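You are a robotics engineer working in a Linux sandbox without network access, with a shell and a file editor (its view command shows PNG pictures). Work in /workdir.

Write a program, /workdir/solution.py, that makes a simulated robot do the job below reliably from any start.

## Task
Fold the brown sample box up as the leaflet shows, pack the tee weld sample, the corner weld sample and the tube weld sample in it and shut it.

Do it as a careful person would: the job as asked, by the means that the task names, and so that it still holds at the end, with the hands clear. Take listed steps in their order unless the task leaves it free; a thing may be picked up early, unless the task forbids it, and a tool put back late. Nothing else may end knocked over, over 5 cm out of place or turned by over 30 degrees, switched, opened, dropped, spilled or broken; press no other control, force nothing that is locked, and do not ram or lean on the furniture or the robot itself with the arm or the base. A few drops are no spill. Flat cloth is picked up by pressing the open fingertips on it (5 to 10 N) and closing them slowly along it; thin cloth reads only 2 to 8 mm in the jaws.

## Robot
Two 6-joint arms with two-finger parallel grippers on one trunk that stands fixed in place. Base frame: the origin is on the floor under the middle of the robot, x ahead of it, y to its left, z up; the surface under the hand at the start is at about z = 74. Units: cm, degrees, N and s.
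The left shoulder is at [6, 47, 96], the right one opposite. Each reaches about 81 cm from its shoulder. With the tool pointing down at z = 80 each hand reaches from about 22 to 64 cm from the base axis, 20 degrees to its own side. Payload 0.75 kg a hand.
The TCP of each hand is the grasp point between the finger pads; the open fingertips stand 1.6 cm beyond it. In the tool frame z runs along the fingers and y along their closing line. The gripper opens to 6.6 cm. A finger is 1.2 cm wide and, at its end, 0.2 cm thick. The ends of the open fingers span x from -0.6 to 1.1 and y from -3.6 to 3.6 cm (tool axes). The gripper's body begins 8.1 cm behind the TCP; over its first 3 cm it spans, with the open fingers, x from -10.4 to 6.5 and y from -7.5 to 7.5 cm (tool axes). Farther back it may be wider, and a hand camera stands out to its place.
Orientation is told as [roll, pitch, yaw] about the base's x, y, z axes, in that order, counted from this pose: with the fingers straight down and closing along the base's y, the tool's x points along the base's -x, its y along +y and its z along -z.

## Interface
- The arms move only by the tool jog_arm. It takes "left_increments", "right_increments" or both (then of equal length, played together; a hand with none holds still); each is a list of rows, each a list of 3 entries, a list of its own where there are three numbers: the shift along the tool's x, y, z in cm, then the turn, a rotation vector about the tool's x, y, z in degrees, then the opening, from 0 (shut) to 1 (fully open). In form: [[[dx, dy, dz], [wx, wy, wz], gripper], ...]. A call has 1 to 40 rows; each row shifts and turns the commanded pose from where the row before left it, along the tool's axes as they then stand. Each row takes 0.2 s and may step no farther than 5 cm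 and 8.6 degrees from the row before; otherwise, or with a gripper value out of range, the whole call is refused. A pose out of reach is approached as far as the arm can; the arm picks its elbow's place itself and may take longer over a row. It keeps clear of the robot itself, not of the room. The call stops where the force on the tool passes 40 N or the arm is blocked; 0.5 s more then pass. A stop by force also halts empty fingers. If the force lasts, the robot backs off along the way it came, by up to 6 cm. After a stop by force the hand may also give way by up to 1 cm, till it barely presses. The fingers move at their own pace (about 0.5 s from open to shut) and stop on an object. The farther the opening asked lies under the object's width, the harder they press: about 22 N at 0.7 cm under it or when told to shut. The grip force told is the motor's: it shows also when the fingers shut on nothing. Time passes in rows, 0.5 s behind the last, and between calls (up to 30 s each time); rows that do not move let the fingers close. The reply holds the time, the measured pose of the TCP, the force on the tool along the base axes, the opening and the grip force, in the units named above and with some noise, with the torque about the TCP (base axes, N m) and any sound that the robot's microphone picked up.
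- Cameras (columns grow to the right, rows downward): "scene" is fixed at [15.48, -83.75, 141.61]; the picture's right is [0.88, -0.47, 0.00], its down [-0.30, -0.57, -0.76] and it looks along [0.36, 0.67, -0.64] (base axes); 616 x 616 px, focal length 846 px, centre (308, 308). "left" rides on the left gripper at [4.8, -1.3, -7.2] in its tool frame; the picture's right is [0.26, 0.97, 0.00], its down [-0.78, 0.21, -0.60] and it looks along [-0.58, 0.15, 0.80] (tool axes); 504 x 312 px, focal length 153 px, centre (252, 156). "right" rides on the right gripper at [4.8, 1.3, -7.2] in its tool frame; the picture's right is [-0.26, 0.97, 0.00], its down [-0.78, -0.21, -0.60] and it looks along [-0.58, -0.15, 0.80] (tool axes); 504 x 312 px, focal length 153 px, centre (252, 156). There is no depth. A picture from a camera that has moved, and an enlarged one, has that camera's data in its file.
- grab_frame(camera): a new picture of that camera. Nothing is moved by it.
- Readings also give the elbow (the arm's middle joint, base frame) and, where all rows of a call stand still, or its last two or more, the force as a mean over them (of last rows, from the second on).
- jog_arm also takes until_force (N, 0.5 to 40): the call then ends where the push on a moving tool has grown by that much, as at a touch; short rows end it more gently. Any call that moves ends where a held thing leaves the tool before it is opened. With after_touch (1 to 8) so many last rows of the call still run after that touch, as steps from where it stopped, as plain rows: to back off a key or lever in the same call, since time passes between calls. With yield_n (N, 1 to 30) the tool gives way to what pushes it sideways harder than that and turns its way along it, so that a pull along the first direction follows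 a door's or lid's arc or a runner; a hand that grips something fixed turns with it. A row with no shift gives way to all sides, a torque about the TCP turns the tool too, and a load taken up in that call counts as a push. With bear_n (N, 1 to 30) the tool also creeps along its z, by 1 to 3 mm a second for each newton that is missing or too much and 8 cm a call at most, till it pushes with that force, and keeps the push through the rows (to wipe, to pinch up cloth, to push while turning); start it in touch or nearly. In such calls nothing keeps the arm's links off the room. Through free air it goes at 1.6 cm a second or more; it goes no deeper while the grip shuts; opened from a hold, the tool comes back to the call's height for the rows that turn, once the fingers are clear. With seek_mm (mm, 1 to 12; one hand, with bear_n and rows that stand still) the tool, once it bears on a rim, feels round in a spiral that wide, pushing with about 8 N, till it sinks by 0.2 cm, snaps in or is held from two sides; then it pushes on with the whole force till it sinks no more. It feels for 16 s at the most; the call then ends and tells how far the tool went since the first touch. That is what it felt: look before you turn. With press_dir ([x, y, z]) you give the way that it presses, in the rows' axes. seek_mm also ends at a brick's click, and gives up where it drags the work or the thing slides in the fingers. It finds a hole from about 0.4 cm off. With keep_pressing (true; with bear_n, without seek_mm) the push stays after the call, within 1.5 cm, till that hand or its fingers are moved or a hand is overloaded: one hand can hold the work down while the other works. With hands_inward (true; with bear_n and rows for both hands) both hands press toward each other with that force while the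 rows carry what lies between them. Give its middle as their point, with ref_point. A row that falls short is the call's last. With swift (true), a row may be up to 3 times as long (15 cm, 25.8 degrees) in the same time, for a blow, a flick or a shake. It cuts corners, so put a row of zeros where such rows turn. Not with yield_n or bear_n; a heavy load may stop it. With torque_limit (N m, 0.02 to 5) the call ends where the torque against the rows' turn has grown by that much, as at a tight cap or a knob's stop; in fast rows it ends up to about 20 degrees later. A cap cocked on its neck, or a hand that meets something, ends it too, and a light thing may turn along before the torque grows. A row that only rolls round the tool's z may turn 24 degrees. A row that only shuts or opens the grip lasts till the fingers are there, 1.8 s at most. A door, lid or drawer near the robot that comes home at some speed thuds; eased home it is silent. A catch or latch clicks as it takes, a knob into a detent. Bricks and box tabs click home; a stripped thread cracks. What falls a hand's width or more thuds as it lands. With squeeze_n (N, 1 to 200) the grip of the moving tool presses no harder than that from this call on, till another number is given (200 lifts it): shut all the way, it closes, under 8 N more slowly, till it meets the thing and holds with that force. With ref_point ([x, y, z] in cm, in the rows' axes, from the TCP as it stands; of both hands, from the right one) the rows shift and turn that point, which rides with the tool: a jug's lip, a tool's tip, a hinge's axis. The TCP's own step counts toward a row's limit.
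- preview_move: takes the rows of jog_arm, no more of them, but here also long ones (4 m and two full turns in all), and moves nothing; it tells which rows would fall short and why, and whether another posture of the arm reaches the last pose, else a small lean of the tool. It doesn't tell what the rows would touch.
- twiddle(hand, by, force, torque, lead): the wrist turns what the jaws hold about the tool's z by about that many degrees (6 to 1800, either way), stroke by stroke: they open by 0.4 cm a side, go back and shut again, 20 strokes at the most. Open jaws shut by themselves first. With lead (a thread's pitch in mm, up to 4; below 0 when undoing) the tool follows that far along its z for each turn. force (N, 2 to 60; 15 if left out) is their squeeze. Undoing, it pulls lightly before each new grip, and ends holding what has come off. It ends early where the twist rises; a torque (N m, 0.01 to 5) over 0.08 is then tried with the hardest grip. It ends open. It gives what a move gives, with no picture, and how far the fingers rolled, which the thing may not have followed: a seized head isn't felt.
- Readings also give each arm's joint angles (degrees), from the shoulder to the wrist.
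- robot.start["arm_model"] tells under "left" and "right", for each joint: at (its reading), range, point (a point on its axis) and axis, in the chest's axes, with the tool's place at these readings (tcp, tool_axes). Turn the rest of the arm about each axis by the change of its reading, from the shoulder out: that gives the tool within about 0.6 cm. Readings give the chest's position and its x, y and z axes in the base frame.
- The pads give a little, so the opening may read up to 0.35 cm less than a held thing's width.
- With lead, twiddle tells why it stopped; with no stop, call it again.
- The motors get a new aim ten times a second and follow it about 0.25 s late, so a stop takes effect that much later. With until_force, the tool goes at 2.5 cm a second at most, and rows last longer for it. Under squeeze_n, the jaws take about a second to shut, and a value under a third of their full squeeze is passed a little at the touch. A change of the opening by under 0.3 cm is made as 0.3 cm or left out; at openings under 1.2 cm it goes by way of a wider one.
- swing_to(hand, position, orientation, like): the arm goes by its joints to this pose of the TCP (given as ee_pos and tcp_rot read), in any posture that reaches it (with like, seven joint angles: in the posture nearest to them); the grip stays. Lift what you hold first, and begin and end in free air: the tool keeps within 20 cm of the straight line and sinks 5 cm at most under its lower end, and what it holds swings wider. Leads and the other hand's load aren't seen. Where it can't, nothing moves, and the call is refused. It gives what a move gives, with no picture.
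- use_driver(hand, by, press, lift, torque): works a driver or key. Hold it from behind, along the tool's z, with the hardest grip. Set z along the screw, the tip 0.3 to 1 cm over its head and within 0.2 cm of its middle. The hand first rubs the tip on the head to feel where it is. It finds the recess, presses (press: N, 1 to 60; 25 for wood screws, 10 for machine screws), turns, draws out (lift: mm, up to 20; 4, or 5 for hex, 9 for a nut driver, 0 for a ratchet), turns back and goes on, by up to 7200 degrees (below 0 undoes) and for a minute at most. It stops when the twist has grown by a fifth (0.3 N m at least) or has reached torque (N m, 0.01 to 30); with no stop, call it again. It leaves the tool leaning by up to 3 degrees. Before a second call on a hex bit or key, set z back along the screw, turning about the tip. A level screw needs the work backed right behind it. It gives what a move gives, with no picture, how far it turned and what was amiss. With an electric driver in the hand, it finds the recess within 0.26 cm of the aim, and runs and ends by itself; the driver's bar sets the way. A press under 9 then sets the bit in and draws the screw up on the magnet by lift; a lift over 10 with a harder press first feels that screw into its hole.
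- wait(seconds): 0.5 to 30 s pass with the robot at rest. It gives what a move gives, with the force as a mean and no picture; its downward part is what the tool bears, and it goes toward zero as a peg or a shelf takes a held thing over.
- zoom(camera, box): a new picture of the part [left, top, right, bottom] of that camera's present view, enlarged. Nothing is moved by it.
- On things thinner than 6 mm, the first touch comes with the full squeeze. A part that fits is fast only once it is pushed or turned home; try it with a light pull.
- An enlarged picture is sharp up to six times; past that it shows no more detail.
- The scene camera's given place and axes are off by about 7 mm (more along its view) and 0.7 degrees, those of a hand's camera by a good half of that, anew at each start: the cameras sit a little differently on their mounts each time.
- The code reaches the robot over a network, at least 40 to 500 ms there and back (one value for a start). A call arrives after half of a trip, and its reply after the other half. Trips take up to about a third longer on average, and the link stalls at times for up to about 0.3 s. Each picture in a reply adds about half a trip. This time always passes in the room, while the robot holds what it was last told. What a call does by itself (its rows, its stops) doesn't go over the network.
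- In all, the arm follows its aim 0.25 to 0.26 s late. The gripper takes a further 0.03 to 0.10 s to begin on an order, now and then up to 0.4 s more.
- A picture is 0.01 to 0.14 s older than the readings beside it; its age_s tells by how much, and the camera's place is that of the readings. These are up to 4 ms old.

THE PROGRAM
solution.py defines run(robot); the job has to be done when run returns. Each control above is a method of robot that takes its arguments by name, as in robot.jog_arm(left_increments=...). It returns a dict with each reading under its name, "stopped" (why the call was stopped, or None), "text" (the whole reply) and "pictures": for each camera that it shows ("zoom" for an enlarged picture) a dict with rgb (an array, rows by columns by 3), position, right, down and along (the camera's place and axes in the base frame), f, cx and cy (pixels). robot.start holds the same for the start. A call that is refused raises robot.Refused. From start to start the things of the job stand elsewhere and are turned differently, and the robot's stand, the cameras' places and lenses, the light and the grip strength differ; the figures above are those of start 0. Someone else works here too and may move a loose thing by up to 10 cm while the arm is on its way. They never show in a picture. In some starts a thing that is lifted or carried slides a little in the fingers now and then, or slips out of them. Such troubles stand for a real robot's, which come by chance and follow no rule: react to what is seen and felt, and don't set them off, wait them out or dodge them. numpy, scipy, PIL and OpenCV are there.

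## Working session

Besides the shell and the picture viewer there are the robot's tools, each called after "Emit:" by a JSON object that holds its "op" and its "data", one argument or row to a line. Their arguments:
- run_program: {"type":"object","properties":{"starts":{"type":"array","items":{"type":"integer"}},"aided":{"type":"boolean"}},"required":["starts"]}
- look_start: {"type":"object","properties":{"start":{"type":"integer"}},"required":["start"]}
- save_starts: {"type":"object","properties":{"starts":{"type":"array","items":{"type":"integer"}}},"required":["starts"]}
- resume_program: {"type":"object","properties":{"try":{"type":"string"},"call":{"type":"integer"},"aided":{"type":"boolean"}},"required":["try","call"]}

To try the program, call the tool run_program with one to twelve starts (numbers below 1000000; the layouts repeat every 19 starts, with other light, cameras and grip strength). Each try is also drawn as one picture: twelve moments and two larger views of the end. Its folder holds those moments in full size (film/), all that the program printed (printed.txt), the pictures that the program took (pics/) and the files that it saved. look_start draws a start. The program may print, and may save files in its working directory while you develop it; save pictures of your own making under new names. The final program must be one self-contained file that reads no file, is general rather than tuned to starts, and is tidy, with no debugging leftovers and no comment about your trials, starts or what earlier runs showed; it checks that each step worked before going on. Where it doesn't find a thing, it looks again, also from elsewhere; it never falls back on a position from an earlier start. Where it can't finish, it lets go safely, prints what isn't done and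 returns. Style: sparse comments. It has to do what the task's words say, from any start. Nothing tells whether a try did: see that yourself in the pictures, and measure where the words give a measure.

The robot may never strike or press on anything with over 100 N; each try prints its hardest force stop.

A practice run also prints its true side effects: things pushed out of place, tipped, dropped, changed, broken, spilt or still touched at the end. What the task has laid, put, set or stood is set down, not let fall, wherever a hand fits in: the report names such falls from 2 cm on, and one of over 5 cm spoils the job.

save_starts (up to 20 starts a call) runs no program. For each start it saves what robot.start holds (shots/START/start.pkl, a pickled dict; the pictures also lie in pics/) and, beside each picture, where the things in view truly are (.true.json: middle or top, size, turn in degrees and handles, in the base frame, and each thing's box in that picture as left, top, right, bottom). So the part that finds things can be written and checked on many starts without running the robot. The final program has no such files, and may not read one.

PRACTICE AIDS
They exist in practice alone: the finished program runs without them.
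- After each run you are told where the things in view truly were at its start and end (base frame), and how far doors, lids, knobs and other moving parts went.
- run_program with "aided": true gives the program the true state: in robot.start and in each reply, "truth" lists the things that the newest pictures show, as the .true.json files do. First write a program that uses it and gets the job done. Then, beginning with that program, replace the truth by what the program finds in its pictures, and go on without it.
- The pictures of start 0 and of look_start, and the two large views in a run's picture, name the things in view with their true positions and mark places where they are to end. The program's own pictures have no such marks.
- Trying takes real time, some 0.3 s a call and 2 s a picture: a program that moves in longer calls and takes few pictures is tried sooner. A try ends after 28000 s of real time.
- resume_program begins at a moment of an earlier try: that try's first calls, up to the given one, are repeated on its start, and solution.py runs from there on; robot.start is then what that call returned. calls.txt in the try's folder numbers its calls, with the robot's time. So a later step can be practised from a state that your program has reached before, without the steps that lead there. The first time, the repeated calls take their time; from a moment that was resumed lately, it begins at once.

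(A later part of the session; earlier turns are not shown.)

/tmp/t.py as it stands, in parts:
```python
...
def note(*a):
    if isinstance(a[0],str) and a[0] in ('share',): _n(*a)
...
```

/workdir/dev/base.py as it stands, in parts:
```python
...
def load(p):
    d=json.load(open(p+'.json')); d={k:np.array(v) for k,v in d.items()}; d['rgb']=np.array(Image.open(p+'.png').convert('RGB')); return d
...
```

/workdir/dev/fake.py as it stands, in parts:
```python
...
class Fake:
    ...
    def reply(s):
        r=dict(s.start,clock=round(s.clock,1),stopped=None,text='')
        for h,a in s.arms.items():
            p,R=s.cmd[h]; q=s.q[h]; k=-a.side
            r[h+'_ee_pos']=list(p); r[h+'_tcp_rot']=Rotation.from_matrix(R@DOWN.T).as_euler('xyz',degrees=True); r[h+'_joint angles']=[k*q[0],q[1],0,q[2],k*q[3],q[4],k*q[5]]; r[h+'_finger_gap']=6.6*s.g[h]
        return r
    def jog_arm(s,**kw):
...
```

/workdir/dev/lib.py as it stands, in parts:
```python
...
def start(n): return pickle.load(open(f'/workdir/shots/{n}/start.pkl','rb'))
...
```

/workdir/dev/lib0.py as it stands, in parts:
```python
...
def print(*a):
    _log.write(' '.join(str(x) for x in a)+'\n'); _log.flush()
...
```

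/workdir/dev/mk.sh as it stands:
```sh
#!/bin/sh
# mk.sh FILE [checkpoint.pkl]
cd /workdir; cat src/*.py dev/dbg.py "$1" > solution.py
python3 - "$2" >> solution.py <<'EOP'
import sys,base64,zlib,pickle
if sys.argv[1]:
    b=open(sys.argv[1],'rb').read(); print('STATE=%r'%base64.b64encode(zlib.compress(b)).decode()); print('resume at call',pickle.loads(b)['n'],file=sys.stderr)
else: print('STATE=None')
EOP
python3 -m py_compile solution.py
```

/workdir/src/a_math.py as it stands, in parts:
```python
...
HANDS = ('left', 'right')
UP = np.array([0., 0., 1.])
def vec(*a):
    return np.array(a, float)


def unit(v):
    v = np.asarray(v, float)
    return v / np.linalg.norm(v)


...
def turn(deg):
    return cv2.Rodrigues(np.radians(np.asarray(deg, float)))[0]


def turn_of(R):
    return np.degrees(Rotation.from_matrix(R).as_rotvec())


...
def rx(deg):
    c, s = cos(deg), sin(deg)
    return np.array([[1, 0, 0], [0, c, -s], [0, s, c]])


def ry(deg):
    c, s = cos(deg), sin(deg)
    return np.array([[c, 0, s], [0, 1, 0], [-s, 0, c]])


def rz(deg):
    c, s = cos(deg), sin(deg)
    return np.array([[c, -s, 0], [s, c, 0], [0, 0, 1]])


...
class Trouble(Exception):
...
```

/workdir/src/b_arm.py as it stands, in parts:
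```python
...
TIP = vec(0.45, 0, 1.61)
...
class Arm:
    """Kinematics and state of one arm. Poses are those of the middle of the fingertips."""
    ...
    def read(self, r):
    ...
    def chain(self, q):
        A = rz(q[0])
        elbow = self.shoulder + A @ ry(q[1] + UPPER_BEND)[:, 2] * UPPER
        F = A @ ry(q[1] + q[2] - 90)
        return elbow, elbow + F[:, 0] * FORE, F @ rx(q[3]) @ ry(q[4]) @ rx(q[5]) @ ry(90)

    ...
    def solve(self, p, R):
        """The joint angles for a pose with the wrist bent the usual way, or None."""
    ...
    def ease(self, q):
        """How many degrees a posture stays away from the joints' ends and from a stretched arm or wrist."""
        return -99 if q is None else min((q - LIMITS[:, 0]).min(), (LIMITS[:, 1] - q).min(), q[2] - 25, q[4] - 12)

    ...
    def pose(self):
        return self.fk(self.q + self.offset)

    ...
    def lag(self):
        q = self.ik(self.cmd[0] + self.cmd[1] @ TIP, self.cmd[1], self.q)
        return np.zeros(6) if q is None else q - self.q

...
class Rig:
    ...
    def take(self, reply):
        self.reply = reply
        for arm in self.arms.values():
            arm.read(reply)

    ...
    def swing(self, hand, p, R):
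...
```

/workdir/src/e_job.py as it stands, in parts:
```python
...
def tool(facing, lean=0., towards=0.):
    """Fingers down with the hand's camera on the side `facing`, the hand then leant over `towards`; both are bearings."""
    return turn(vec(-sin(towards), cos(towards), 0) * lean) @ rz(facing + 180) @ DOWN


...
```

```bash
cd /workdir && cat > dev/g1.py <<'EOF'
def run(robot):
    rig=Rig(robot); rng=np.random.default_rng(1); data=[]
    def raw(goals):
        rows={}; before={h:rig[h].q.copy() for h in goals}
        n=max(int(np.ceil(max(np.linalg.norm(p-R@TIP-rig[h].cmd[0])/step,np.linalg.norm(turn_of(rig[h].cmd[1].T@R))/7))) for h,(p,R,step) in goals.items())
        for h,(p,R,step) in goals.items():
            a=rig[h]; P0,Q0=a.cmd; P1=p-R@TIP; w=turn_of(Q0.T@R); out=[]
            for t in np.arange(1,n+1)/n:
                P,Q=P0+(P1-P0)*t,Q0@turn(w*t); out.append([(a.cmd[1].T@(P-a.cmd[0])).tolist(),turn_of(a.cmd[1].T@Q).tolist(),1.]); a.cmd=(P,Q)
            rows[h+'_increments']=out
        rig.take(robot.jog_arm(**rows))
        if rig.reply['stopped']: note('stopped',rig.reply['stopped']); raise Trouble()
        for h in goals: data.append((h,before[h],rig[h].q.copy(),rig[h].lag(),goals[h][2]))
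    for h in HANDS:
        a=rig[h]; a.goal=a.pose()
    rig.swing('left',vec(32,22,92),tool(90)); rig.swing('right',vec(32,-22,92),tool(-90))
    for k in range(10):
        g={}
        for h in HANDS:
            a=rig[h]
            while True:
                p=vec(rng.uniform(27,46),a.side*rng.uniform(14,24) if k%2 else (rng.uniform(-6,6) if (k%4==0)==(h=='left') else a.side*30),rng.uniform(83,86))
                R=tool(90*a.side+rng.uniform(-50,50),rng.uniform(0,22),90*a.side+rng.uniform(-100,100))
                if a.ease(a.solve(p,R))>8: break
            g[h]=(p,R)
        raw({h:(g[h][0],g[h][1],3) for h in HANDS})
        for d in ((0,-2.5),(0,2.5),(3,0),(-3,0),(0,-2.5),(0,2.5)):
            for h in HANDS:
                r=unit((g[h][0]-rig[h].shoulder)*[1,1,0]); g[h]=(g[h][0]+r*d[0]+UP*d[1]+np.cross(UP,r)*(d[0]+d[1])*0.3,g[h][1])
            raw({h:(g[h][0],g[h][1],0.6) for h in HANDS})
    pickle.dump(data,open('lag.pkl','wb'))
EOF
dev/mk.sh dev/g1.py
```

```text
(no output)
```

Emit:
{"op": "run_program", "data": {
  "starts": [8,16],
  "aided": true
}}

```text
start 8: the program ran to its end; ended at 129 s after 72 calls; force stops 0; side effects: none; picture: runs/044_start8/film.png
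truly, at the start (base frame, cm): brown sample box middle [36.2, -3.8, 74.1], turned -35.0 degrees; tee weld sample middle [39.6, 24.8, 75.0], turned -35.0 degrees; brown sample box inside top [36.3, -3.6, 74.3], turned -35.0 degrees; corner weld sample middle [23.7, 20.0, 75.0], turned 99.0 degrees; tube weld sample middle [62.7, -18.0, 75.0], turned 59.0 degrees; brown sample box right front ear middle [40.7, -16.5, 74.1], turned to -0.0 degrees (shut 90.0, open 0.0); brown sample box right side middle [45.2, -10.2, 74.1], turned to 0.0 degrees (shut 90.0, open 0.0); brown sample box wall top middle [30.4, -11.8, 74.1], turned to -0.0 degrees (shut 90.0, open 0.0); brown sample box front wall middle [31.7, -10.0, 74.1], turned to -0.0 degrees (shut 90.0, open 0.0); brown sample box inner wall middle [29.1, -13.7, 74.1], turned to -0.0 degrees (shut 90.0, open 0.0); brown sample box right back ear middle [49.6, -4.0, 74.1], turned to 0.0 degrees (shut 90.0, open 0.0); brown sample box left lid wing middle [36.6, 14.3, 74.1], turned to 0.0 degrees (shut 90.0, open 0.0); brown sample box left back ear middle [31.5, 8.8, 74.1], turned to 0.0 degrees (shut 90.0, open 0.0); brown sample box back wall middle [40.6, 2.5, 74.1], turned to -0.0 degrees (shut 90.0, open 0.0); brown sample box left front ear middle [22.6, -3.7, 74.1], turned to -0.0 degrees (shut 90.0, open 0.0); brown sample box left side middle [27.1, 2.7, 74.1], turned to 0.0 degrees (shut 90.0, open 0.0)
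truly, at the end (base frame, cm): brown sample box middle [36.2, -3.8, 74.1], turned -35.0 degrees; tee weld sample middle [39.6, 24.8, 75.0], turned -35.0 degrees; brown sample box inside top [36.3, -3.6, 74.3], turned -35.0 degrees; corner weld sample middle [23.7, 20.0, 75.0], turned 99.0 degrees; tube weld sample middle [62.7, -18.0, 75.0], turned 59.0 degrees; brown sample box left lid wing middle [36.6, 14.3, 74.1], turned to 0.0 degrees (shut 90.0, open 0.0); brown sample box inner wall middle [29.1, -13.7, 74.1], turned to -0.0 degrees (shut 90.0, open 0.0); brown sample box left back ear middle [31.5, 8.8, 74.1], turned to 0.0 degrees (shut 90.0, open 0.0); brown sample box wall top middle [30.4, -11.8, 74.1], turned to -0.0 degrees (shut 90.0, open 0.0); brown sample box front wall middle [31.7, -10.0, 74.1], turned to -0.0 degrees (shut 90.0, open 0.0); brown sample box right front ear middle [40.7, -16.5, 74.1], turned to -0.0 degrees (shut 90.0, open 0.0); brown sample box left side middle [27.1, 2.7, 74.1], turned to 0.0 degrees (shut 90.0, open 0.0); brown sample box lid middle [44.7, 8.2, 74.1], turned to -0.0 degrees (shut 90.0, open 0.0); brown sample box left front ear middle [22.6, -3.7, 74.1], turned to -0.0 degrees (shut 90.0, open 0.0); brown sample box back wall middle [40.6, 2.5, 74.1], turned to -0.0 degrees (shut 90.0, open 0.0); brown sample box lid flap middle [48.6, 13.7, 74.1], turned to 0.0 degrees (shut 90.0, open 0.0)
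truly, parts that move: brown sample box right front ear turns from 90 (shut) to 0 (open) degrees: -0 at the start, -0 to -0 on the way, -0 at the end; brown sample box right side turns from 90 (shut) to 0 (open) degrees: 0 at the start, 0 to 0 on the way, 0 at the end; brown sample box wall top turns from 90 (shut) to 0 (open) degrees: -0 at the start, -0 to -0 on the way, -0 at the end; brown sample box front wall turns from 90 (shut) to 0 (open) degrees: -0 at the start, -0 to -0 on the way, -0 at the end; brown sample box inner wall turns from 90 (shut) to 0 (open) degrees: -0 at the start, -0 to -0 on the way, -0 at the end; brown sample box right back ear turns from 90 (shut) to 0 (open) degrees: 0 at the start, 0 to 0 on the way, 0 at the end; brown sample box left lid wing turns from 90 (shut) to 0 (open) degrees: 0 at the start, 0 to 0 on the way, 0 at the end; brown sample box left back ear turns from 90 (shut) to 0 (open) degrees: 0 at the start, 0 to 0 on the way, 0 at the end

start 16: the program ran to its end; ended at 128 s after 72 calls; force stops 0; side effects: none; picture: runs/044_start16/film.png
truly, at the start (base frame, cm): brown sample box middle [34.3, 2.6, 74.1], turned -97.0 degrees; tee weld sample middle [59.3, 14.1, 75.0], turned 152.0 degrees; brown sample box inside top [34.4, 2.6, 74.3], turned -97.0 degrees; corner weld sample middle [28.6, 19.8, 75.0], turned -7.0 degrees; tube weld sample middle [36.2, -28.5, 75.0], turned 78.0 degrees; brown sample box right side middle [33.0, -8.4, 74.1], turned to 0.0 degrees (shut 90.0, open 0.0); brown sample box right back ear middle [40.5, -9.3, 74.1], turned to 0.0 degrees (shut 90.0, open 0.0); brown sample box right front ear middle [25.3, -7.5, 74.1], turned to -0.0 degrees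 (shut 90.0, open 0.0); brown sample box right lid wing middle [48.0, -9.2, 74.1], turned to 0.0 degrees (shut 90.0, open 0.0); brown sample box back wall middle [41.8, 1.7, 74.1], turned to -0.0 degrees (shut 90.0, open 0.0); brown sample box front wall middle [26.7, 3.5, 74.1], turned to -0.0 degrees (shut 90.0, open 0.0); brown sample box wall top middle [24.4, 3.7, 74.1], turned to -0.0 degrees (shut 90.0, open 0.0); brown sample box inner wall middle [22.2, 4.0, 74.1], turned to -0.0 degrees (shut 90.0, open 0.0); brown sample box lid middle [48.9, 0.9, 74.1], turned to -0.0 degrees (shut 90.0, open 0.0); brown sample box left front ear middle [27.8, 14.5, 74.1], turned to -0.0 degrees (shut 90.0, open 0.0); brown sample box left side middle [35.5, 13.6, 74.1], turned to 0.0 degrees (shut 90.0, open 0.0)
truly, at the end (base frame, cm): brown sample box middle [34.3, 2.6, 74.1], turned -97.0 degrees; tee weld sample middle [59.3, 14.1, 75.0], turned 152.0 degrees; brown sample box inside top [34.4, 2.6, 74.3], turned -97.0 degrees; corner weld sample middle [28.6, 19.8, 75.0], turned -7.0 degrees; tube weld sample middle [36.2, -28.5, 75.0], turned 78.0 degrees; brown sample box left front ear middle [27.8, 14.5, 74.1], turned to -0.0 degrees (shut 90.0, open 0.0); brown sample box left side middle [35.5, 13.6, 74.1], turned to 0.0 degrees (shut 90.0, open 0.0); brown sample box right side middle [33.0, -8.4, 74.1], turned to 0.0 degrees (shut 90.0, open 0.0); brown sample box right front ear middle [25.3, -7.5, 74.1], turned to -0.0 degrees (shut 90.0, open 0.0); brown sample box left back ear middle [43.0, 12.7, 74.1], turned to 0.0 degrees (shut 90.0, open 0.0); brown sample box front wall middle [26.7, 3.5, 74.1], turned to -0.0 degrees (shut 90.0, open 0.0);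 brown sample box wall top middle [24.4, 3.7, 74.1], turned to -0.0 degrees (shut 90.0, open 0.0); brown sample box inner wall middle [22.2, 4.0, 74.1], turned to -0.0 degrees (shut 90.0, open 0.0); brown sample box right back ear middle [40.5, -9.3, 74.1], turned to 0.0 degrees (shut 90.0, open 0.0); brown sample box back wall middle [41.8, 1.7, 74.1], turned to -0.0 degrees (shut 90.0, open 0.0); brown sample box left lid wing middle [50.3, 10.9, 74.1], turned to 0.0 degrees (shut 90.0, open 0.0)
truly, parts that move: brown sample box right side turns from 90 (shut) to 0 (open) degrees: 0 at the start, 0 to 0 on the way, 0 at the end; brown sample box right back ear turns from 90 (shut) to 0 (open) degrees: 0 at the start, 0 to 0 on the way, 0 at the end; brown sample box right front ear turns from 90 (shut) to 0 (open) degrees: -0 at the start, -0 to -0 on the way, -0 at the end; brown sample box right lid wing turns from 90 (shut) to 0 (open) degrees: 0 at the start, 0 to 0 on the way, 0 at the end; brown sample box back wall turns from 90 (shut) to 0 (open) degrees: -0 at the start, -0 to -0 on the way, -0 at the end; brown sample box front wall turns from 90 (shut) to 0 (open) degrees: -0 at the start, -0 to -0 on the way, -0 at the end; brown sample box wall top turns from 90 (shut) to 0 (open) degrees: -0 at the start, -0 to -0 on the way, -0 at the end; brown sample box inner wall turns from 90 (shut) to 0 (open) degrees: -0 at the start, -0 to -0 on the way, -0 at the end
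```

```bash
cd /workdir && cat > dev/v1.py <<'EOF'
exec(open('/workdir/dev/lib.py').read())
S=start(8); arm=Arm('left',S)
def levers(q):
    e,w,R=arm.chain(q); out=rz(q[0])[:,0]; z=R[:,2]
    ax4=(w-e)/30; F=rz(q[0])@ry(q[1]+q[2]-90); ax5=(F@rx(q[3]))[:,1]
    return (e-arm.shoulder)@out,(w-e)@out,z@out*10,np.cross(z*10,-UP)@ax4,np.cross(z*10,-UP)@ax5
for st in (8,16):
  D=pickle.load(open(f'/workdir/runs/044_start{st}/lag.pkl','rb'))
  for h in HANDS:
    d=[x for x in D if x[0]==h]
    q=np.array([x[2] for x in d]); dq=q-np.array([x[1] for x in d]); lag=np.array([x[3] for x in d]); L=np.array([levers(k) for k in q])
    for j in range(6):
        m=np.abs(dq[:,j])>0.8; s=np.sign(dq[m,j])
        lev={0:L[:,0]*0+(L[:,0]+L[:,1])/40,1:(L[:,0]*1.5+L[:,1]+L[:,2]*.5)/40,2:(L[:,1]+L[:,2]*.7)/30,3:L[:,3]/5,4:L[:,4]/5,5:L[:,0]*0}[j][m]
        A=np.c_[np.ones(m.sum()),s,lev-lev.mean(),s*(np.abs(lev)-np.abs(lev).mean())]
        c=np.linalg.lstsq(A,lag[m,j],rcond=None)[0]; c0=np.linalg.lstsq(A[:,:2],lag[m,j],rcond=None)[0]
        print(st,h,j,m.sum(),'c',c,'lev',round(lev.mean(),2),round(lev.std(),2),'res',round((lag[m,j]-A@c).std(),3),'res0',round((lag[m,j]-A[:,:2]@c0).std(),3))
EOF
python3 dev/v1.py
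```

```text
8 left 0 31 c [-0.03  0.24  0.4   0.03] lev 1.12 0.12 res 0.147 res0 0.155
8 left 1 59 c [-1.14  0.71 -0.89  0.46] lev 1.38 0.15 res 0.199 res0 0.248
8 left 2 51 c [-0.42  0.53 -0.28  1.86] lev 0.85 0.06 res 0.203 res0 0.226
8 left 3 20 c [ 0.04  0.07 -0.45  0.09] lev 0.2 0.26 res 0.109 res0 0.16
8 left 4 69 c [-0.01  0.1  -0.17  0.13] lev -0.01 0.37 res 0.245 res0 0.255
8 left 5 31 c [-0.16  0.24  0.    0.  ] lev 0.0 0.0 res 0.188 res0 0.188
8 right 0 37 c [ 0.41  0.3  -0.98 -0.2 ] lev 1.05 0.18 res 0.306 res0 0.358
8 right 1 64 c [-0.32  0.58  0.41  0.11] lev 1.26 0.24 res 0.645 res0 0.653
8 right 2 45 c [-2.46  0.36 -2.66 -6.18] lev 0.84 0.08 res 1.625 res0 1.719
8 right 3 19 c [-0.51  0.22 -0.05  0.41] lev -0.3 0.17 res 0.242 res0 0.25
8 right 4 70 c [ 1.27  0.11 -1.16  0.44] lev -0.04 0.23 res 0.909 res0 0.952
8 right 5 60 c [0.81 0.22 0.   0.  ] lev 0.0 0.0 res 0.53 res0 0.53
16 left 0 26 c [-0.07  0.25  0.7  -0.29] lev 1.12 0.13 res 0.125 res0 0.161
16 left 1 60 c [-1.15  0.69 -0.51  0.56] lev 1.37 0.15 res 0.222 res0 0.246
16 left 2 48 c [-0.53  0.59 -1.65  1.  ] lev 0.86 0.06 res 0.348 res0 0.357
16 left 3 17 c [-0.    0.08 -0.99  0.4 ] lev 0.25 0.26 res 0.119 res0 0.279
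16 left 4 69 c [ 0.04  0.13 -0.   -0.07] lev -0.01 0.37 res 0.24 res0 0.24
16 left 5 30 c [-0.24  0.3   0.    0.  ] lev 0.0 0.0 res 0.318 res0 0.318
16 right 0 40 c [ 0.34  0.23 -0.77 -0.25] lev 1.05 0.19 res 0.34 res0 0.377
16 right 1 64 c [-0.41  0.55  0.23  0.09] lev 1.26 0.24 res 0.534 res0 0.537
16 right 2 46 c [-2.21  0.33 -2.2  -4.27] lev 0.84 0.08 res 1.4 res0 1.456
16 right 3 19 c [-0.37  0.16 -0.13  0.22] lev -0.28 0.19 res 0.246 res0 0.25
16 right 4 70 c [ 1.12  0.14 -1.05  0.39] lev -0.04 0.23 res 0.782 res0 0.822
16 right 5 57 c [0.66 0.29 0.   0.  ] lev 0.0 0.0 res 0.592 res0 0.592
```

```bash
cd /workdir && cat > dev/v2.py <<'EOF'
exec(open('/workdir/dev/lib.py').read())
D=pickle.load(open(f'/workdir/runs/044_start8/lag.pkl','rb'))
for h in HANDS:
    d=[x for x in D if x[0]==h]
    for i,x in enumerate(d[:36 if h=='left' else 21]): print(h[0],i,x[2].round(0),' dq',(x[2]-x[1]).round(1),' lag',x[3].round(2))
EOF
python3 dev/v2.py | cut -c1-170; head -c 1500 runs/044_start8/calls.txt
```

```text
l 0 [-51.  38.  77.  -6.  64.  -3.]  dq [ -6.5  30.5 -30.6  -6.2  -3.9 -48.3]  lag [-0.11 -0.33 -1.44  0.04  0.22 -0.48]
l 1 [-52.  40.  76.  -6.  61.  -4.]  dq [-0.7  2.4 -0.3 -0.  -2.9 -0.6]  lag [-0.27 -0.62  0.3  -0.08 -0.43 -0.32]
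l 2 [-51.  40.  76.  -6.  64.  -4.]  dq [ 0.3 -0.3 -0.5  0.1  3.1 -0.1]  lag [ 0.27 -2.36 -0.64 -0.04 -0.01  0.26]
l 3 [-51.  44.  65.  -6.  69.  -3.]  dq [  0.9   4.4 -11.2   0.1   5.4   0.3]  lag [ 0.23 -0.42 -1.15  0.09 -0.01  0.17]
l 4 [-51.  39.  75.  -6.  64.  -3.]  dq [-0.2 -4.5 10.3  0.  -5.1 -0.1]  lag [-0.41 -2.23  0.18 -0.13 -0.28 -0.06]
l 5 [-52.  40.  76.  -6.  61.  -4.]  dq [-1.   0.6  1.  -0.1 -3.2 -0.3]  lag [-0.26 -0.79  0.57 -0.2  -0.63 -0.24]
l 6 [-52.  39.  76.  -6.  64.  -4.]  dq [ 0.3 -0.7 -0.1 -0.   3.   0. ]  lag [ 0.29 -2.12 -0.8  -0.04 -0.09  0.18]
l 7 [-40.  28.  91.  -9.  69.  73.]  dq [ 11.5 -11.4  15.   -3.    4.9  76.9]  lag [ 0.05 -1.89  0.18  0.22 -0.17  0.25]
l 8 [-40.  29.  92.  -9.  65.  73.]  dq [-0.5  1.   1.3 -0.1 -3.4  0. ]  lag [-0.44 -0.61  0.45 -0.09 -0.65 -0.02]
l 9 [-40.  28.  92.  -9.  69.  73.]  dq [ 0.3 -0.8 -0.7  0.1  3.6 -0. ]  lag [ 0.16 -2.02 -0.49  0.15 -0.35  0.25]
l 10 [-39.  32.  83.  -9.  73.  73.]  dq [ 0.8  3.7 -8.7  0.3  3.5  0.2]  lag [ 0.2  -0.39 -1.06  0.11  0.07  0.18]
l 11 [-40.  28.  91.  -9.  69.  73.]  dq [-0.3 -3.8  7.9 -0.  -3.6 -0.1]  lag [-0.37 -1.9   0.28 -0.18 -0.3   0.05]
l 12 [-41.  29.  93.  -9.  65.  73.]  dq [-1.   0.8  2.  -0.4 -4.2  0.1]  lag [-0.35 -0.47 -0.09 -0.18 -0.01 -0.24]
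l 13 [-40.  28.  92.  -9.  69.  73.]  dq [ 0.4 -0.9 -1.   0.2  4.1  0. ]  lag [ 0.16 -1.77 -0.78  0.04 -0.15 -0.02]
l 14 [-19.  26.  91. -11.  69.  54.]  dq [ 21.3  -1.5  -0.4  -2.2   0.5 -19.4]  lag [ 0.56 -0.64 -0.52 -0.2  -0.08 -0.21]
l 15 [-20.  28.  92. -12.  65.  54.]  dq [-0.7  1.8  0.9 -0.6 -3.8 -0.1]  lag [ 0.27 -0.29  0.33 -0.04 -0.21 -0.1 ]
l 16 [-19.  28.  92. -11.  69.  54.]  dq [ 0.9 -0.6 -0.5  0.4  3.7 -0.1]  lag [ 0.35 -1.88 -0.89 -0.03  0.08 -0.  ]
l 17 [-18.  32.  82. -11.  73.  54.]  dq [ 0.6  3.9 -9.2  0.3  4.1 -0.1]  lag [ 0.48 -0.34 -0.98  0.02 -0.11 -0.02]
l 18 [-18.  28.  90. -11.  70.  54.]  dq [-0.1 -3.6  7.7 -0.1 -3.6  0.1]  lag [-0.31 -2.19  0.59 -0.19 -0.41 -0.07]
l 19 [-19.  29.  92. -12.  66.  54.]  dq [-0.9  0.6  2.  -0.3 -4.1 -0.1]  lag [-0.37 -0.61  0.27 -0.32 -0.3   0.  ]
l 20 [-19.  28.  91. -11.  69.  54.]  dq [ 0.4 -0.9 -0.7  0.1  3.7 -0. ]  lag [ 0.19 -1.82 -0.83 -0.03 -0.04  0.06]
l 21 [-33.  27.  97.  -7.  66.  57.]  dq [-14.6  -0.7   5.3   4.8  -3.5   2.9]  lag [-0.3  -1.21 -0.05  0.08  0.18  0.19]
l 22 [-34.  29.  98.  -7.  62.  57.]  dq [-0.9  1.6  1.4 -0.1 -3.6  0. ]  lag [-0.37 -0.19 -0.23 -0.15 -0.04 -0.23]
l 23 [-34.  28.  97.  -6.  66.  57.]  dq [ 0.4 -1.  -0.9  0.2  4.  -0. ]  lag [ 0.21 -1.78 -0.59 -0.03 -0.13  0.22]
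l 24 [-33.  31.  89.  -6.  70.  57.]  dq [ 0.9  3.6 -8.3  0.2  3.4  0.3]  lag [ 0.22 -0.44 -1.    0.06  0.25  0.33]
l 25 [-33.  27.  97.  -6.  66.  57.]  dq [-0.4 -3.7  7.7 -0.1 -3.6  0. ]  lag [-0.37 -1.72 -0.03 -0.21  0.02 -0.2 ]
l 26 [-34.  29.  98.  -7.  62.  56.]  dq [-1.   1.3  1.3 -0.5 -3.9 -0.4]  lag [-0.3  -0.43 -0.1  -0.13  0.08 -0.18]
l 27 [-34.  28.  97.  -7.  66.  56.]  dq [ 0.4 -1.  -0.6  0.2  3.8 -0.1]  lag [ 0.26 -1.97 -0.71  0.02  0.2   0.31]
l 28 [-58.  35.  82.   8.  51.  -4.]  dq [-23.8   7.3 -15.   14.3 -14.8 -60. ]  lag [ 0.05 -0.63 -1.13  0.32  0.04 -0.24]
l 29 [-58.  37.  82.   9.  48.  -5.]  dq [-0.6  2.2  0.2  0.9 -3.3 -1.7]  lag [-0.26 -0.5  -0.27  0.15  0.05 -0.24]
l 30 [-58.  36.  82.   8.  51.  -4.]  dq [ 0.3 -0.9 -0.1 -0.5  3.   1.1]  lag [ 0.27 -1.9  -1.27 -0.07  0.29  0.35]
l 31 [-57.  41.  72.   7.  55.  -2.]  dq [  1.2   4.2 -10.4  -0.8   4.6   2.1]  lag [ 0.24 -0.42 -1.26 -0.05  0.2   0.3 ]
l 32 [-57.  37.  81.   8.  51.  -4.]  dq [-0.6 -4.   9.2  0.7 -4.3 -1.6]  lag [-0.32 -2.02 -0.12  0.1   0.03 -0.27]
l 33 [-58.  37.  82.   9.  48.  -5.]  dq [-0.9  0.8  1.2  0.6 -3.3 -1.6]  lag [-0.34 -0.47 -0.26  0.16  0.12 -0.32]
l 34 [-58.  36.  82.   8.  51.  -4.]  dq [ 0.3 -0.9 -0.  -0.4  2.9  1. ]  lag [ 0.27 -1.92 -1.33 -0.09  0.47  0.39]
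l 35 [-33.  27.  93.  -0.  61.  79.]  dq [24.4 -9.1 11.  -8.4 10.5 83.4]  lag [-0.01 -1.81  0.    0.09 -0.13  0.14]
r 0 [ 25.  20. 105.   1.  57. -70.]  dq [-18.5  13.   -2.7   0.5 -10.2 -24.4]  lag [-0.36 -0.37 -1.02  0.12 -0.1  -0.39]
r 1 [ 24.  23. 105.   0.  53. -71.]  dq [-1.   2.9  0.1 -0.  -3.9 -1.3]  lag [-0.37 -0.51  0.19  0.19 -0.23 -0.24]
r 2 [ 25.  21. 105.   1.  57. -71.]  dq [ 0.4 -1.4 -0.3  0.1  3.8  0.5]  lag [ 0.24 -1.78 -0.83  0.08  0.07  0.33]
r 3 [ 26.  25.  96.   0.  60. -69.]  dq [ 1.2  3.6 -8.2 -0.1  3.5  1.4]  lag [ 0.19 -0.55 -0.6   0.15 -0.26  0.16]
r 4 [ 26.  22. 103.   1.  57. -70.]  dq [-0.5 -3.4  6.9  0.1 -3.1 -0.6]  lag [-0.57 -1.94  0.43  0.11 -0.29 -0.49]
r 5 [ 24.  23. 105.   1.  53. -71.]  dq [-1.2  1.3  1.3  0.1 -3.9 -1.3]  lag [-0.48 -0.48  0.41  0.07 -0.44 -0.28]
r 6 [ 25.  21. 105.   1.  57. -70.]  dq [ 0.4 -1.4 -0.  -0.   3.5  0.7]  lag [ 0.15 -1.73 -0.95  0.08  0.15  0.14]
r 7 [ 45.  20. 105.   5.  51. -72.]  dq [20.6 -1.   0.6  4.7 -5.6 -1.9]  lag [ 0.23 -0.5  -0.75 -0.03 -0.11 -0.12]
r 8 [ 45.  23. 106.   6.  47. -74.]  dq [-0.6  2.9  0.4  0.4 -4.  -1.8]  lag [-0.21 -0.57  0.07 -0.05 -0.03  0.08]
r 9 [ 45.  22. 105.   5.  51. -73.]  dq [ 0.6 -1.7 -0.3 -0.3  3.8  1.5]  lag [ 0.28 -1.65 -0.9  -0.16  0.13  0.21]
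r 10 [ 47.  25.  97.   5.  54. -71.]  dq [ 1.3  3.6 -8.1 -0.3  3.2  1.7]  lag [ 0.22 -0.53 -0.65 -0.16 -0.08  0.24]
r 11 [ 46.  22. 104.   5.  51. -72.]  dq [-0.7 -3.3  6.8  0.2 -3.1 -1.4]  lag [-0.43 -1.86  0.31 -0.   -0.03 -0.17]
r 12 [ 45.  23. 105.   6.  47. -74.]  dq [-1.1  1.5  1.3  0.4 -3.9 -1.6]  lag [-0.42 -0.57  0.24  0.03 -0.08 -0.18]
r 13 [ 45.  22. 105.   5.  51. -73.]  dq [ 0.4 -1.6 -0.  -0.2  3.6  1.1]  lag [ 0.25 -1.76 -0.96 -0.17  0.28  0.3 ]
r 14 [60. 55. 42. 13. 83.  7.]  dq [ 14.8  33.5 -62.9   8.   32.   79.7]  lag [ 0.2  -1.04 -0.37  0.38 -0.13  0.25]
r 15 [60. 56. 44. 14. 80.  6.]  dq [-0.1  1.1  1.7  0.1 -3.3 -1. ]  lag [-0.45 -0.63 -0.13  0.38 -0.04 -0.31]
r 16 [60. 56. 42. 14. 83.  7.]  dq [ 0.1 -0.2 -2.  -0.   3.4  1.2]  lag [ 0.23 -1.85 -0.16  0.26 -0.29  0.06]
r 17 [61. 69. 13. 13. 97. 11.]  dq [  0.9  13.1 -29.   -0.1  13.8   4.3]  lag [0. 0. 0. 0. 0. 0.]
r 18 [61. 54. 47. 14. 80.  7.]  dq [ -0.5 -15.1  33.8   0.2 -16.9  -4.7]  lag [-0.24  0.25 -5.14  0.18  2.8   0.42]
r 19 [60. 54. 49. 14. 77.  5.]  dq [-0.7 -0.1  2.2  0.1 -3.2 -1.6]  lag [-0.3   1.77 -5.32  0.16  2.87  0.47]
r 20 [60. 54. 48. 14. 80.  6.]  dq [ 0.  -0.1 -0.8 -0.   2.8  1.1]  lag [ 0.4   0.47 -6.59  0.06  3.23  0.91]
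1 2.0 s swing_to
2 4.0 s swing_to
3 6.0 s jog_arm
4 7.7 s jog_arm
5 9.3 s jog_arm
6 11.1 s jog_arm
7 12.9 s jog_arm
8 14.6 s jog_arm
9 16.2 s jog_arm
10 18.8 s jog_arm
11 20.4 s jog_arm
12 22.0 s jog_arm
13 23.9 s jog_arm
14 25.7 s jog_arm
15 27.3 s jog_arm
16 28.9 s jog_arm
17 31.6 s jog_arm
18 33.3 s jog_arm
19 34.9 s jog_arm
20 36.7 s jog_arm
21 38.5 s jog_arm
22 40.2 s jog_arm
23 41.8 s jog_arm
24 44.6 s jog_arm
25 46.2 s jog_arm
26 47.9 s jog_arm
27 49.7 s jog_arm
28 51.5 s jog_arm
29 53.1 s jog_arm
30 54.8 s jog_arm
31 56.8 s jog_arm
32 58.4 s jog_arm
33 60.0 s jog_arm
34 61.9 s jog_arm
35 63.7 s jog_arm
36 65.3 s jog_arm
37 67.0 s jog_arm
38 69.5 s jog_arm
39 71.1 s jog_arm
40 72.7 s jog_arm
41 74.5 s jog_arm
42 76.4 s jog_arm
43 78.0 s jog_arm
44 79.6 s jog_arm
45 82.3 s jog_arm
46 83.9 s jog_arm
47 85.5 s jog_arm
48 87.3 s jog_arm
49 89.2 s jog_arm
50 90.8 s jog_arm
51 92.4 s jog_arm
52 95.0 s jog_arm
53 96.7 s jog_arm
54 98.3 s jog_arm
55 100.1 s jog_arm
56 101.9 s jog_arm
57 103.6 s jog_arm
58 105.2 s jog_arm
59 107.0 s jog_arm
60 108.6 s jog_arm
61 110.2 s jog_arm
62 112.1 s jog_arm
63 113.9 s jog_arm
64 115.5 s jog_arm
65 117.2 s jog_arm
66 119.0 s jog_arm
67 120.6 s jog_arm
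68 122.2 s jog_arm
69 124.0 s jog_arm
70 125.8 s jog_arm
71 127.5 s jog_arm
72 129.1 s jog_arm
```

```bash
cd /workdir; ls -la --time-style=full-iso runs/044_start8 runs/044_start16 | cut -c20-120; ls -la --time-style=full-iso solution.py; cat runs/041_start8/solution.py | sed -n '/^def cage/,$p' | cut -c1-260 | grep -v '^STATE'; cat runs/041_start8/log.txt | cut -c1-200
```

```text
 agent    4096 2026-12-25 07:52:04.962197541 +0000 .
 agent    4096 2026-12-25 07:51:02.362200352 +0000 ..
 agent    1301 1970-01-01 00:00:00.000000000 +0000 calls.txt
 agent    4096 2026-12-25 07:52:04.954197541 +0000 film
 agent 1206682 1970-01-01 00:00:00.000000000 +0000 film.png
 agent   34713 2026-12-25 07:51:59.734197775 +0000 lag.pkl
 agent       0 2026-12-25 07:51:03.558200298 +0000 log.txt
 agent    4096 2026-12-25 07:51:02.722062877 +0000 pics
 agent       0 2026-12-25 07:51:02.700883427 +0000 printed.txt
 agent   61674 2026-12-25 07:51:02.358200352 +0000 solution.py



 agent    4096 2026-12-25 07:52:06.698197463 +0000 .
 agent    4096 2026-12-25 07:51:02.362200352 +0000 ..
 agent    1302 1970-01-01 00:00:00.000000000 +0000 calls.txt
 agent    4096 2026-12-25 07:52:06.690197463 +0000 film
 agent 1120983 1970-01-01 00:00:00.000000000 +0000 film.png
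 agent   34713 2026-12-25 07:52:01.406197700 +0000 lag.pkl
 agent       0 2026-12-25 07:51:03.558200298 +0000 log.txt
 agent    4096 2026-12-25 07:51:02.728066902 +0000 pics
 agent       0 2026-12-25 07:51:02.714200336 +0000 printed.txt
 agent   61674 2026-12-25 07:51:02.369239561 +0000 solution.py
-rw-r--r-- 1 agent agent 61674 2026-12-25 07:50:45.586201105 +0000 solution.py
def cage(plane, front, top, inner, lean, slack, push, d=2.1):
    along = lambda a: vec(cos(a), sin(a))
    a = front + top + inner
    u, z = vec(0, HALF_CARD) + HEIGHT * along(front) + 0.68 * along(front + top) + d * along(a) + HALF_CARD * along(a - 90)
    gap = ((HALF_CARD - u * sin(front) + (z - HALF_CARD) * cos(front)) / sin(front + lean)) + slack
    return plane.finger(u, z, lean, gap, push, outer=False)
@guard
def run(j):
    hand='right'; plane=Plane((2,-WALL_Y),-90,-1,0)
    planes = [Plane((x, -WALL_Y), -90, flip, tilt) for x in (-2, 2) for flip in (1, -1) for tilt in (0, 10, -10, 20, -20)]
    plane=planes[17]
    where(j); p=j.tip(hand)
    j.go(**{hand:[(p+vec(0,-2,2),None,0.2),(p+vec(0,-7,3),)]})
    T=snap(j,(0,-6,3),11,'free'); f,t,i=[T[k]['now'] for k in ('front wall','wall top','inner wall')]
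    j.box=j.box.bent({'front':f,'top':t,'inner':i}); j.relook([hand])
    way=[cage(plane,*k) for k in ((f-8,t,i,30,1.2,(0,0)),((f+78)/2,t+5,i,28,0.8,(0,0)),(78,70,10,25,0.5,(0,-1.5)),(82,86,10,22,0.2,(0,-3)),(82,88,12,20,0,(0,-4)),
        (88,86,14,20,0,(-2,-4)),(91,86,25,18,0,(-2,-4)),(91,88,45,12,0,(-2,-3)),(91,90,70,5,0,(-2,-1)),(91,90,90,0,-0.2,(-2,0)))]
    j.go(**{hand:[(way[0][0]+vec(0,-1.5,2),*way[0][1:]),way[0]]},free=True)
    for a,b in ((1,2),(2,3),(3,5),(5,6),(6,7),(7,8),(8,9),(9,10)):
        j.go(**{hand:way[a:b]},step=.4,spin=4)
        snap(j,(0,-6,3),11,b); where(j,hand)
    j.go(**{hand: (None, None, 0, (0,2,0))}, rest=3)
    snap(j, (0, -6, 3), 11, 'pinch'); where(j)
    j.go(**{hand: [(None, None, 0.5,NO_PUSH), (way[-1][0] + UP * 6,)]})
    j.let_go()
    snap(j, (0, -6, 3), 11, 'rest'); save(j,'rolled')
   l [-7.27  1.18  0.53] want [-6.82  0.42  0.77] F [-6.2  -0.51 27.7 ] g 4.35 r [ 2.36 -5.71  6.95] want [ 2.29 -5.44  7.76] F [ 0.44 -1.62 -5.7 ] g 3.24
SNAP 179 t=262.3 free ls=91 lfe=88 rfe=75 lbe=70 rbe=73 fw=52 wt=46 iw=4 box=[41.3, 0.5, 74.1] yaw -32.0 tilt 0
relook ['right'] [ 0.83 -0.39 -0.17] 80 11 {}
SNAP 183 t=267.0 2 ls=91 rs=71 lfe=88 rfe=81 lbe=70 fw=68 wt=47 iw=4 box=[41.3, 0.5, 74.1] yaw -32.0 tilt 0
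   r [ 2.02 -7.56  5.23] want [ 2.   -7.43  5.45] F [ -2.44 -12.13   2.  ] g 3.21
SNAP 185 t=269.5 3 ls=91 rs=73 lfe=89 rfe=103 lbe=70 rbe=73 fw=85 wt=63 iw=6 box=[41.3, 0.5, 74.1] yaw -32.0 tilt 0
   r [ 2.01 -5.51  4.52] want [ 2.   -5.54  4.54] F [ -2.53 -11.24   6.4 ] g 3.51
SNAP 187 t=271.2 5 ls=91 rs=82 lfe=90 rfe=120 lbe=70 rbe=73 fw=91 wt=74 iw=8 box=[41.3, 0.5, 74.1] yaw -32.0 tilt 0
   r [ 2.03 -4.59  4.02] want [ 2.   -4.82  3.71] F [ -2.52 -10.88  10.4 ] g 2.97
SNAP 189 t=272.4 6 ls=90 rs=90 lfe=109 rfe=122 lbe=70 rbe=73 fw=92 wt=84 iw=9 box=[41.3, 0.5, 74.1] yaw -32.0 tilt 0
   r [ 2.04 -4.38  3.57] want [ 2.   -4.45  3.46] F [ -2.6  -15.21  10.  ] g 2.92
SNAP 191 t=273.6 7 ls=90 rs=91 lfe=115 rfe=122 lbe=70 rbe=73 fw=92 wt=85 iw=10 box=[41.3, 0.5, 74.1] yaw -32.0 tilt 0
   r [ 2.04 -4.16  3.52] want [ 2.   -4.33  2.98] F [ -0.94 -16.88  12.8 ] g 2.92
SNAP 193 t=275.3 8 ls=91 rs=92 lfe=115 rfe=122 lbe=70 rbe=73 fw=92 wt=84 iw=13 box=[41.3, 0.5, 74.1] yaw -32.0 tilt 0
   r [ 2.06 -4.08  3.59] want [ 2.   -4.53  2.46] F [ -1.63 -20.05  16.6 ] g 2.78
SNAP 195 t=276.6 9 ls=91 rs=92 lfe=115 rfe=121 lbe=70 rbe=73 fw=92 wt=83 iw=15 box=[41.3, 0.5, 74.1] yaw -32.0 tilt 0
   r [ 2.05 -4.04  3.7 ] want [ 2.   -4.92  2.04] F [ -2.07 -21.41  17.8 ] g 2.67
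SNAP 197 t=277.8 10 ls=91 rs=92 lfe=115 rfe=121 lbe=70 rbe=73 fw=92 wt=83 iw=16 box=[41.4, 0.5, 74.1] yaw -32.0 tilt 0
   r [ 2.08 -4.04  3.8 ] want [ 2.   -5.18  1.95] F [ -1.77 -17.06  15.  ] g 2.67
SNAP 199 t=279.4 pinch ls=91 rs=92 lfe=114 rfe=120 lbe=70 rbe=73 fw=92 wt=83 iw=16 box=[41.4, 0.5, 74.1] yaw -32.0 tilt 0
   l [-8.08  1.13  0.51] want [-7.73  0.28  0.77] F [-4.76 -0.91 27.6 ] g 4.35 r [ 2.08 -4.04  3.79] want [ 2.   -5.18  1.95] F [ 0.49 -6.69 18.2 ] g 2.65
SNAP 202 t=284.5 rest ls=66 rs=74 lfe=77 rfe=75 lbe=70 rbe=73 fw=52 wt=47 iw=5 box=[41.6, 0.9, 74.1] yaw -32.0 tilt 0
CHECKPOINT rolled call 202 t 284.5
```

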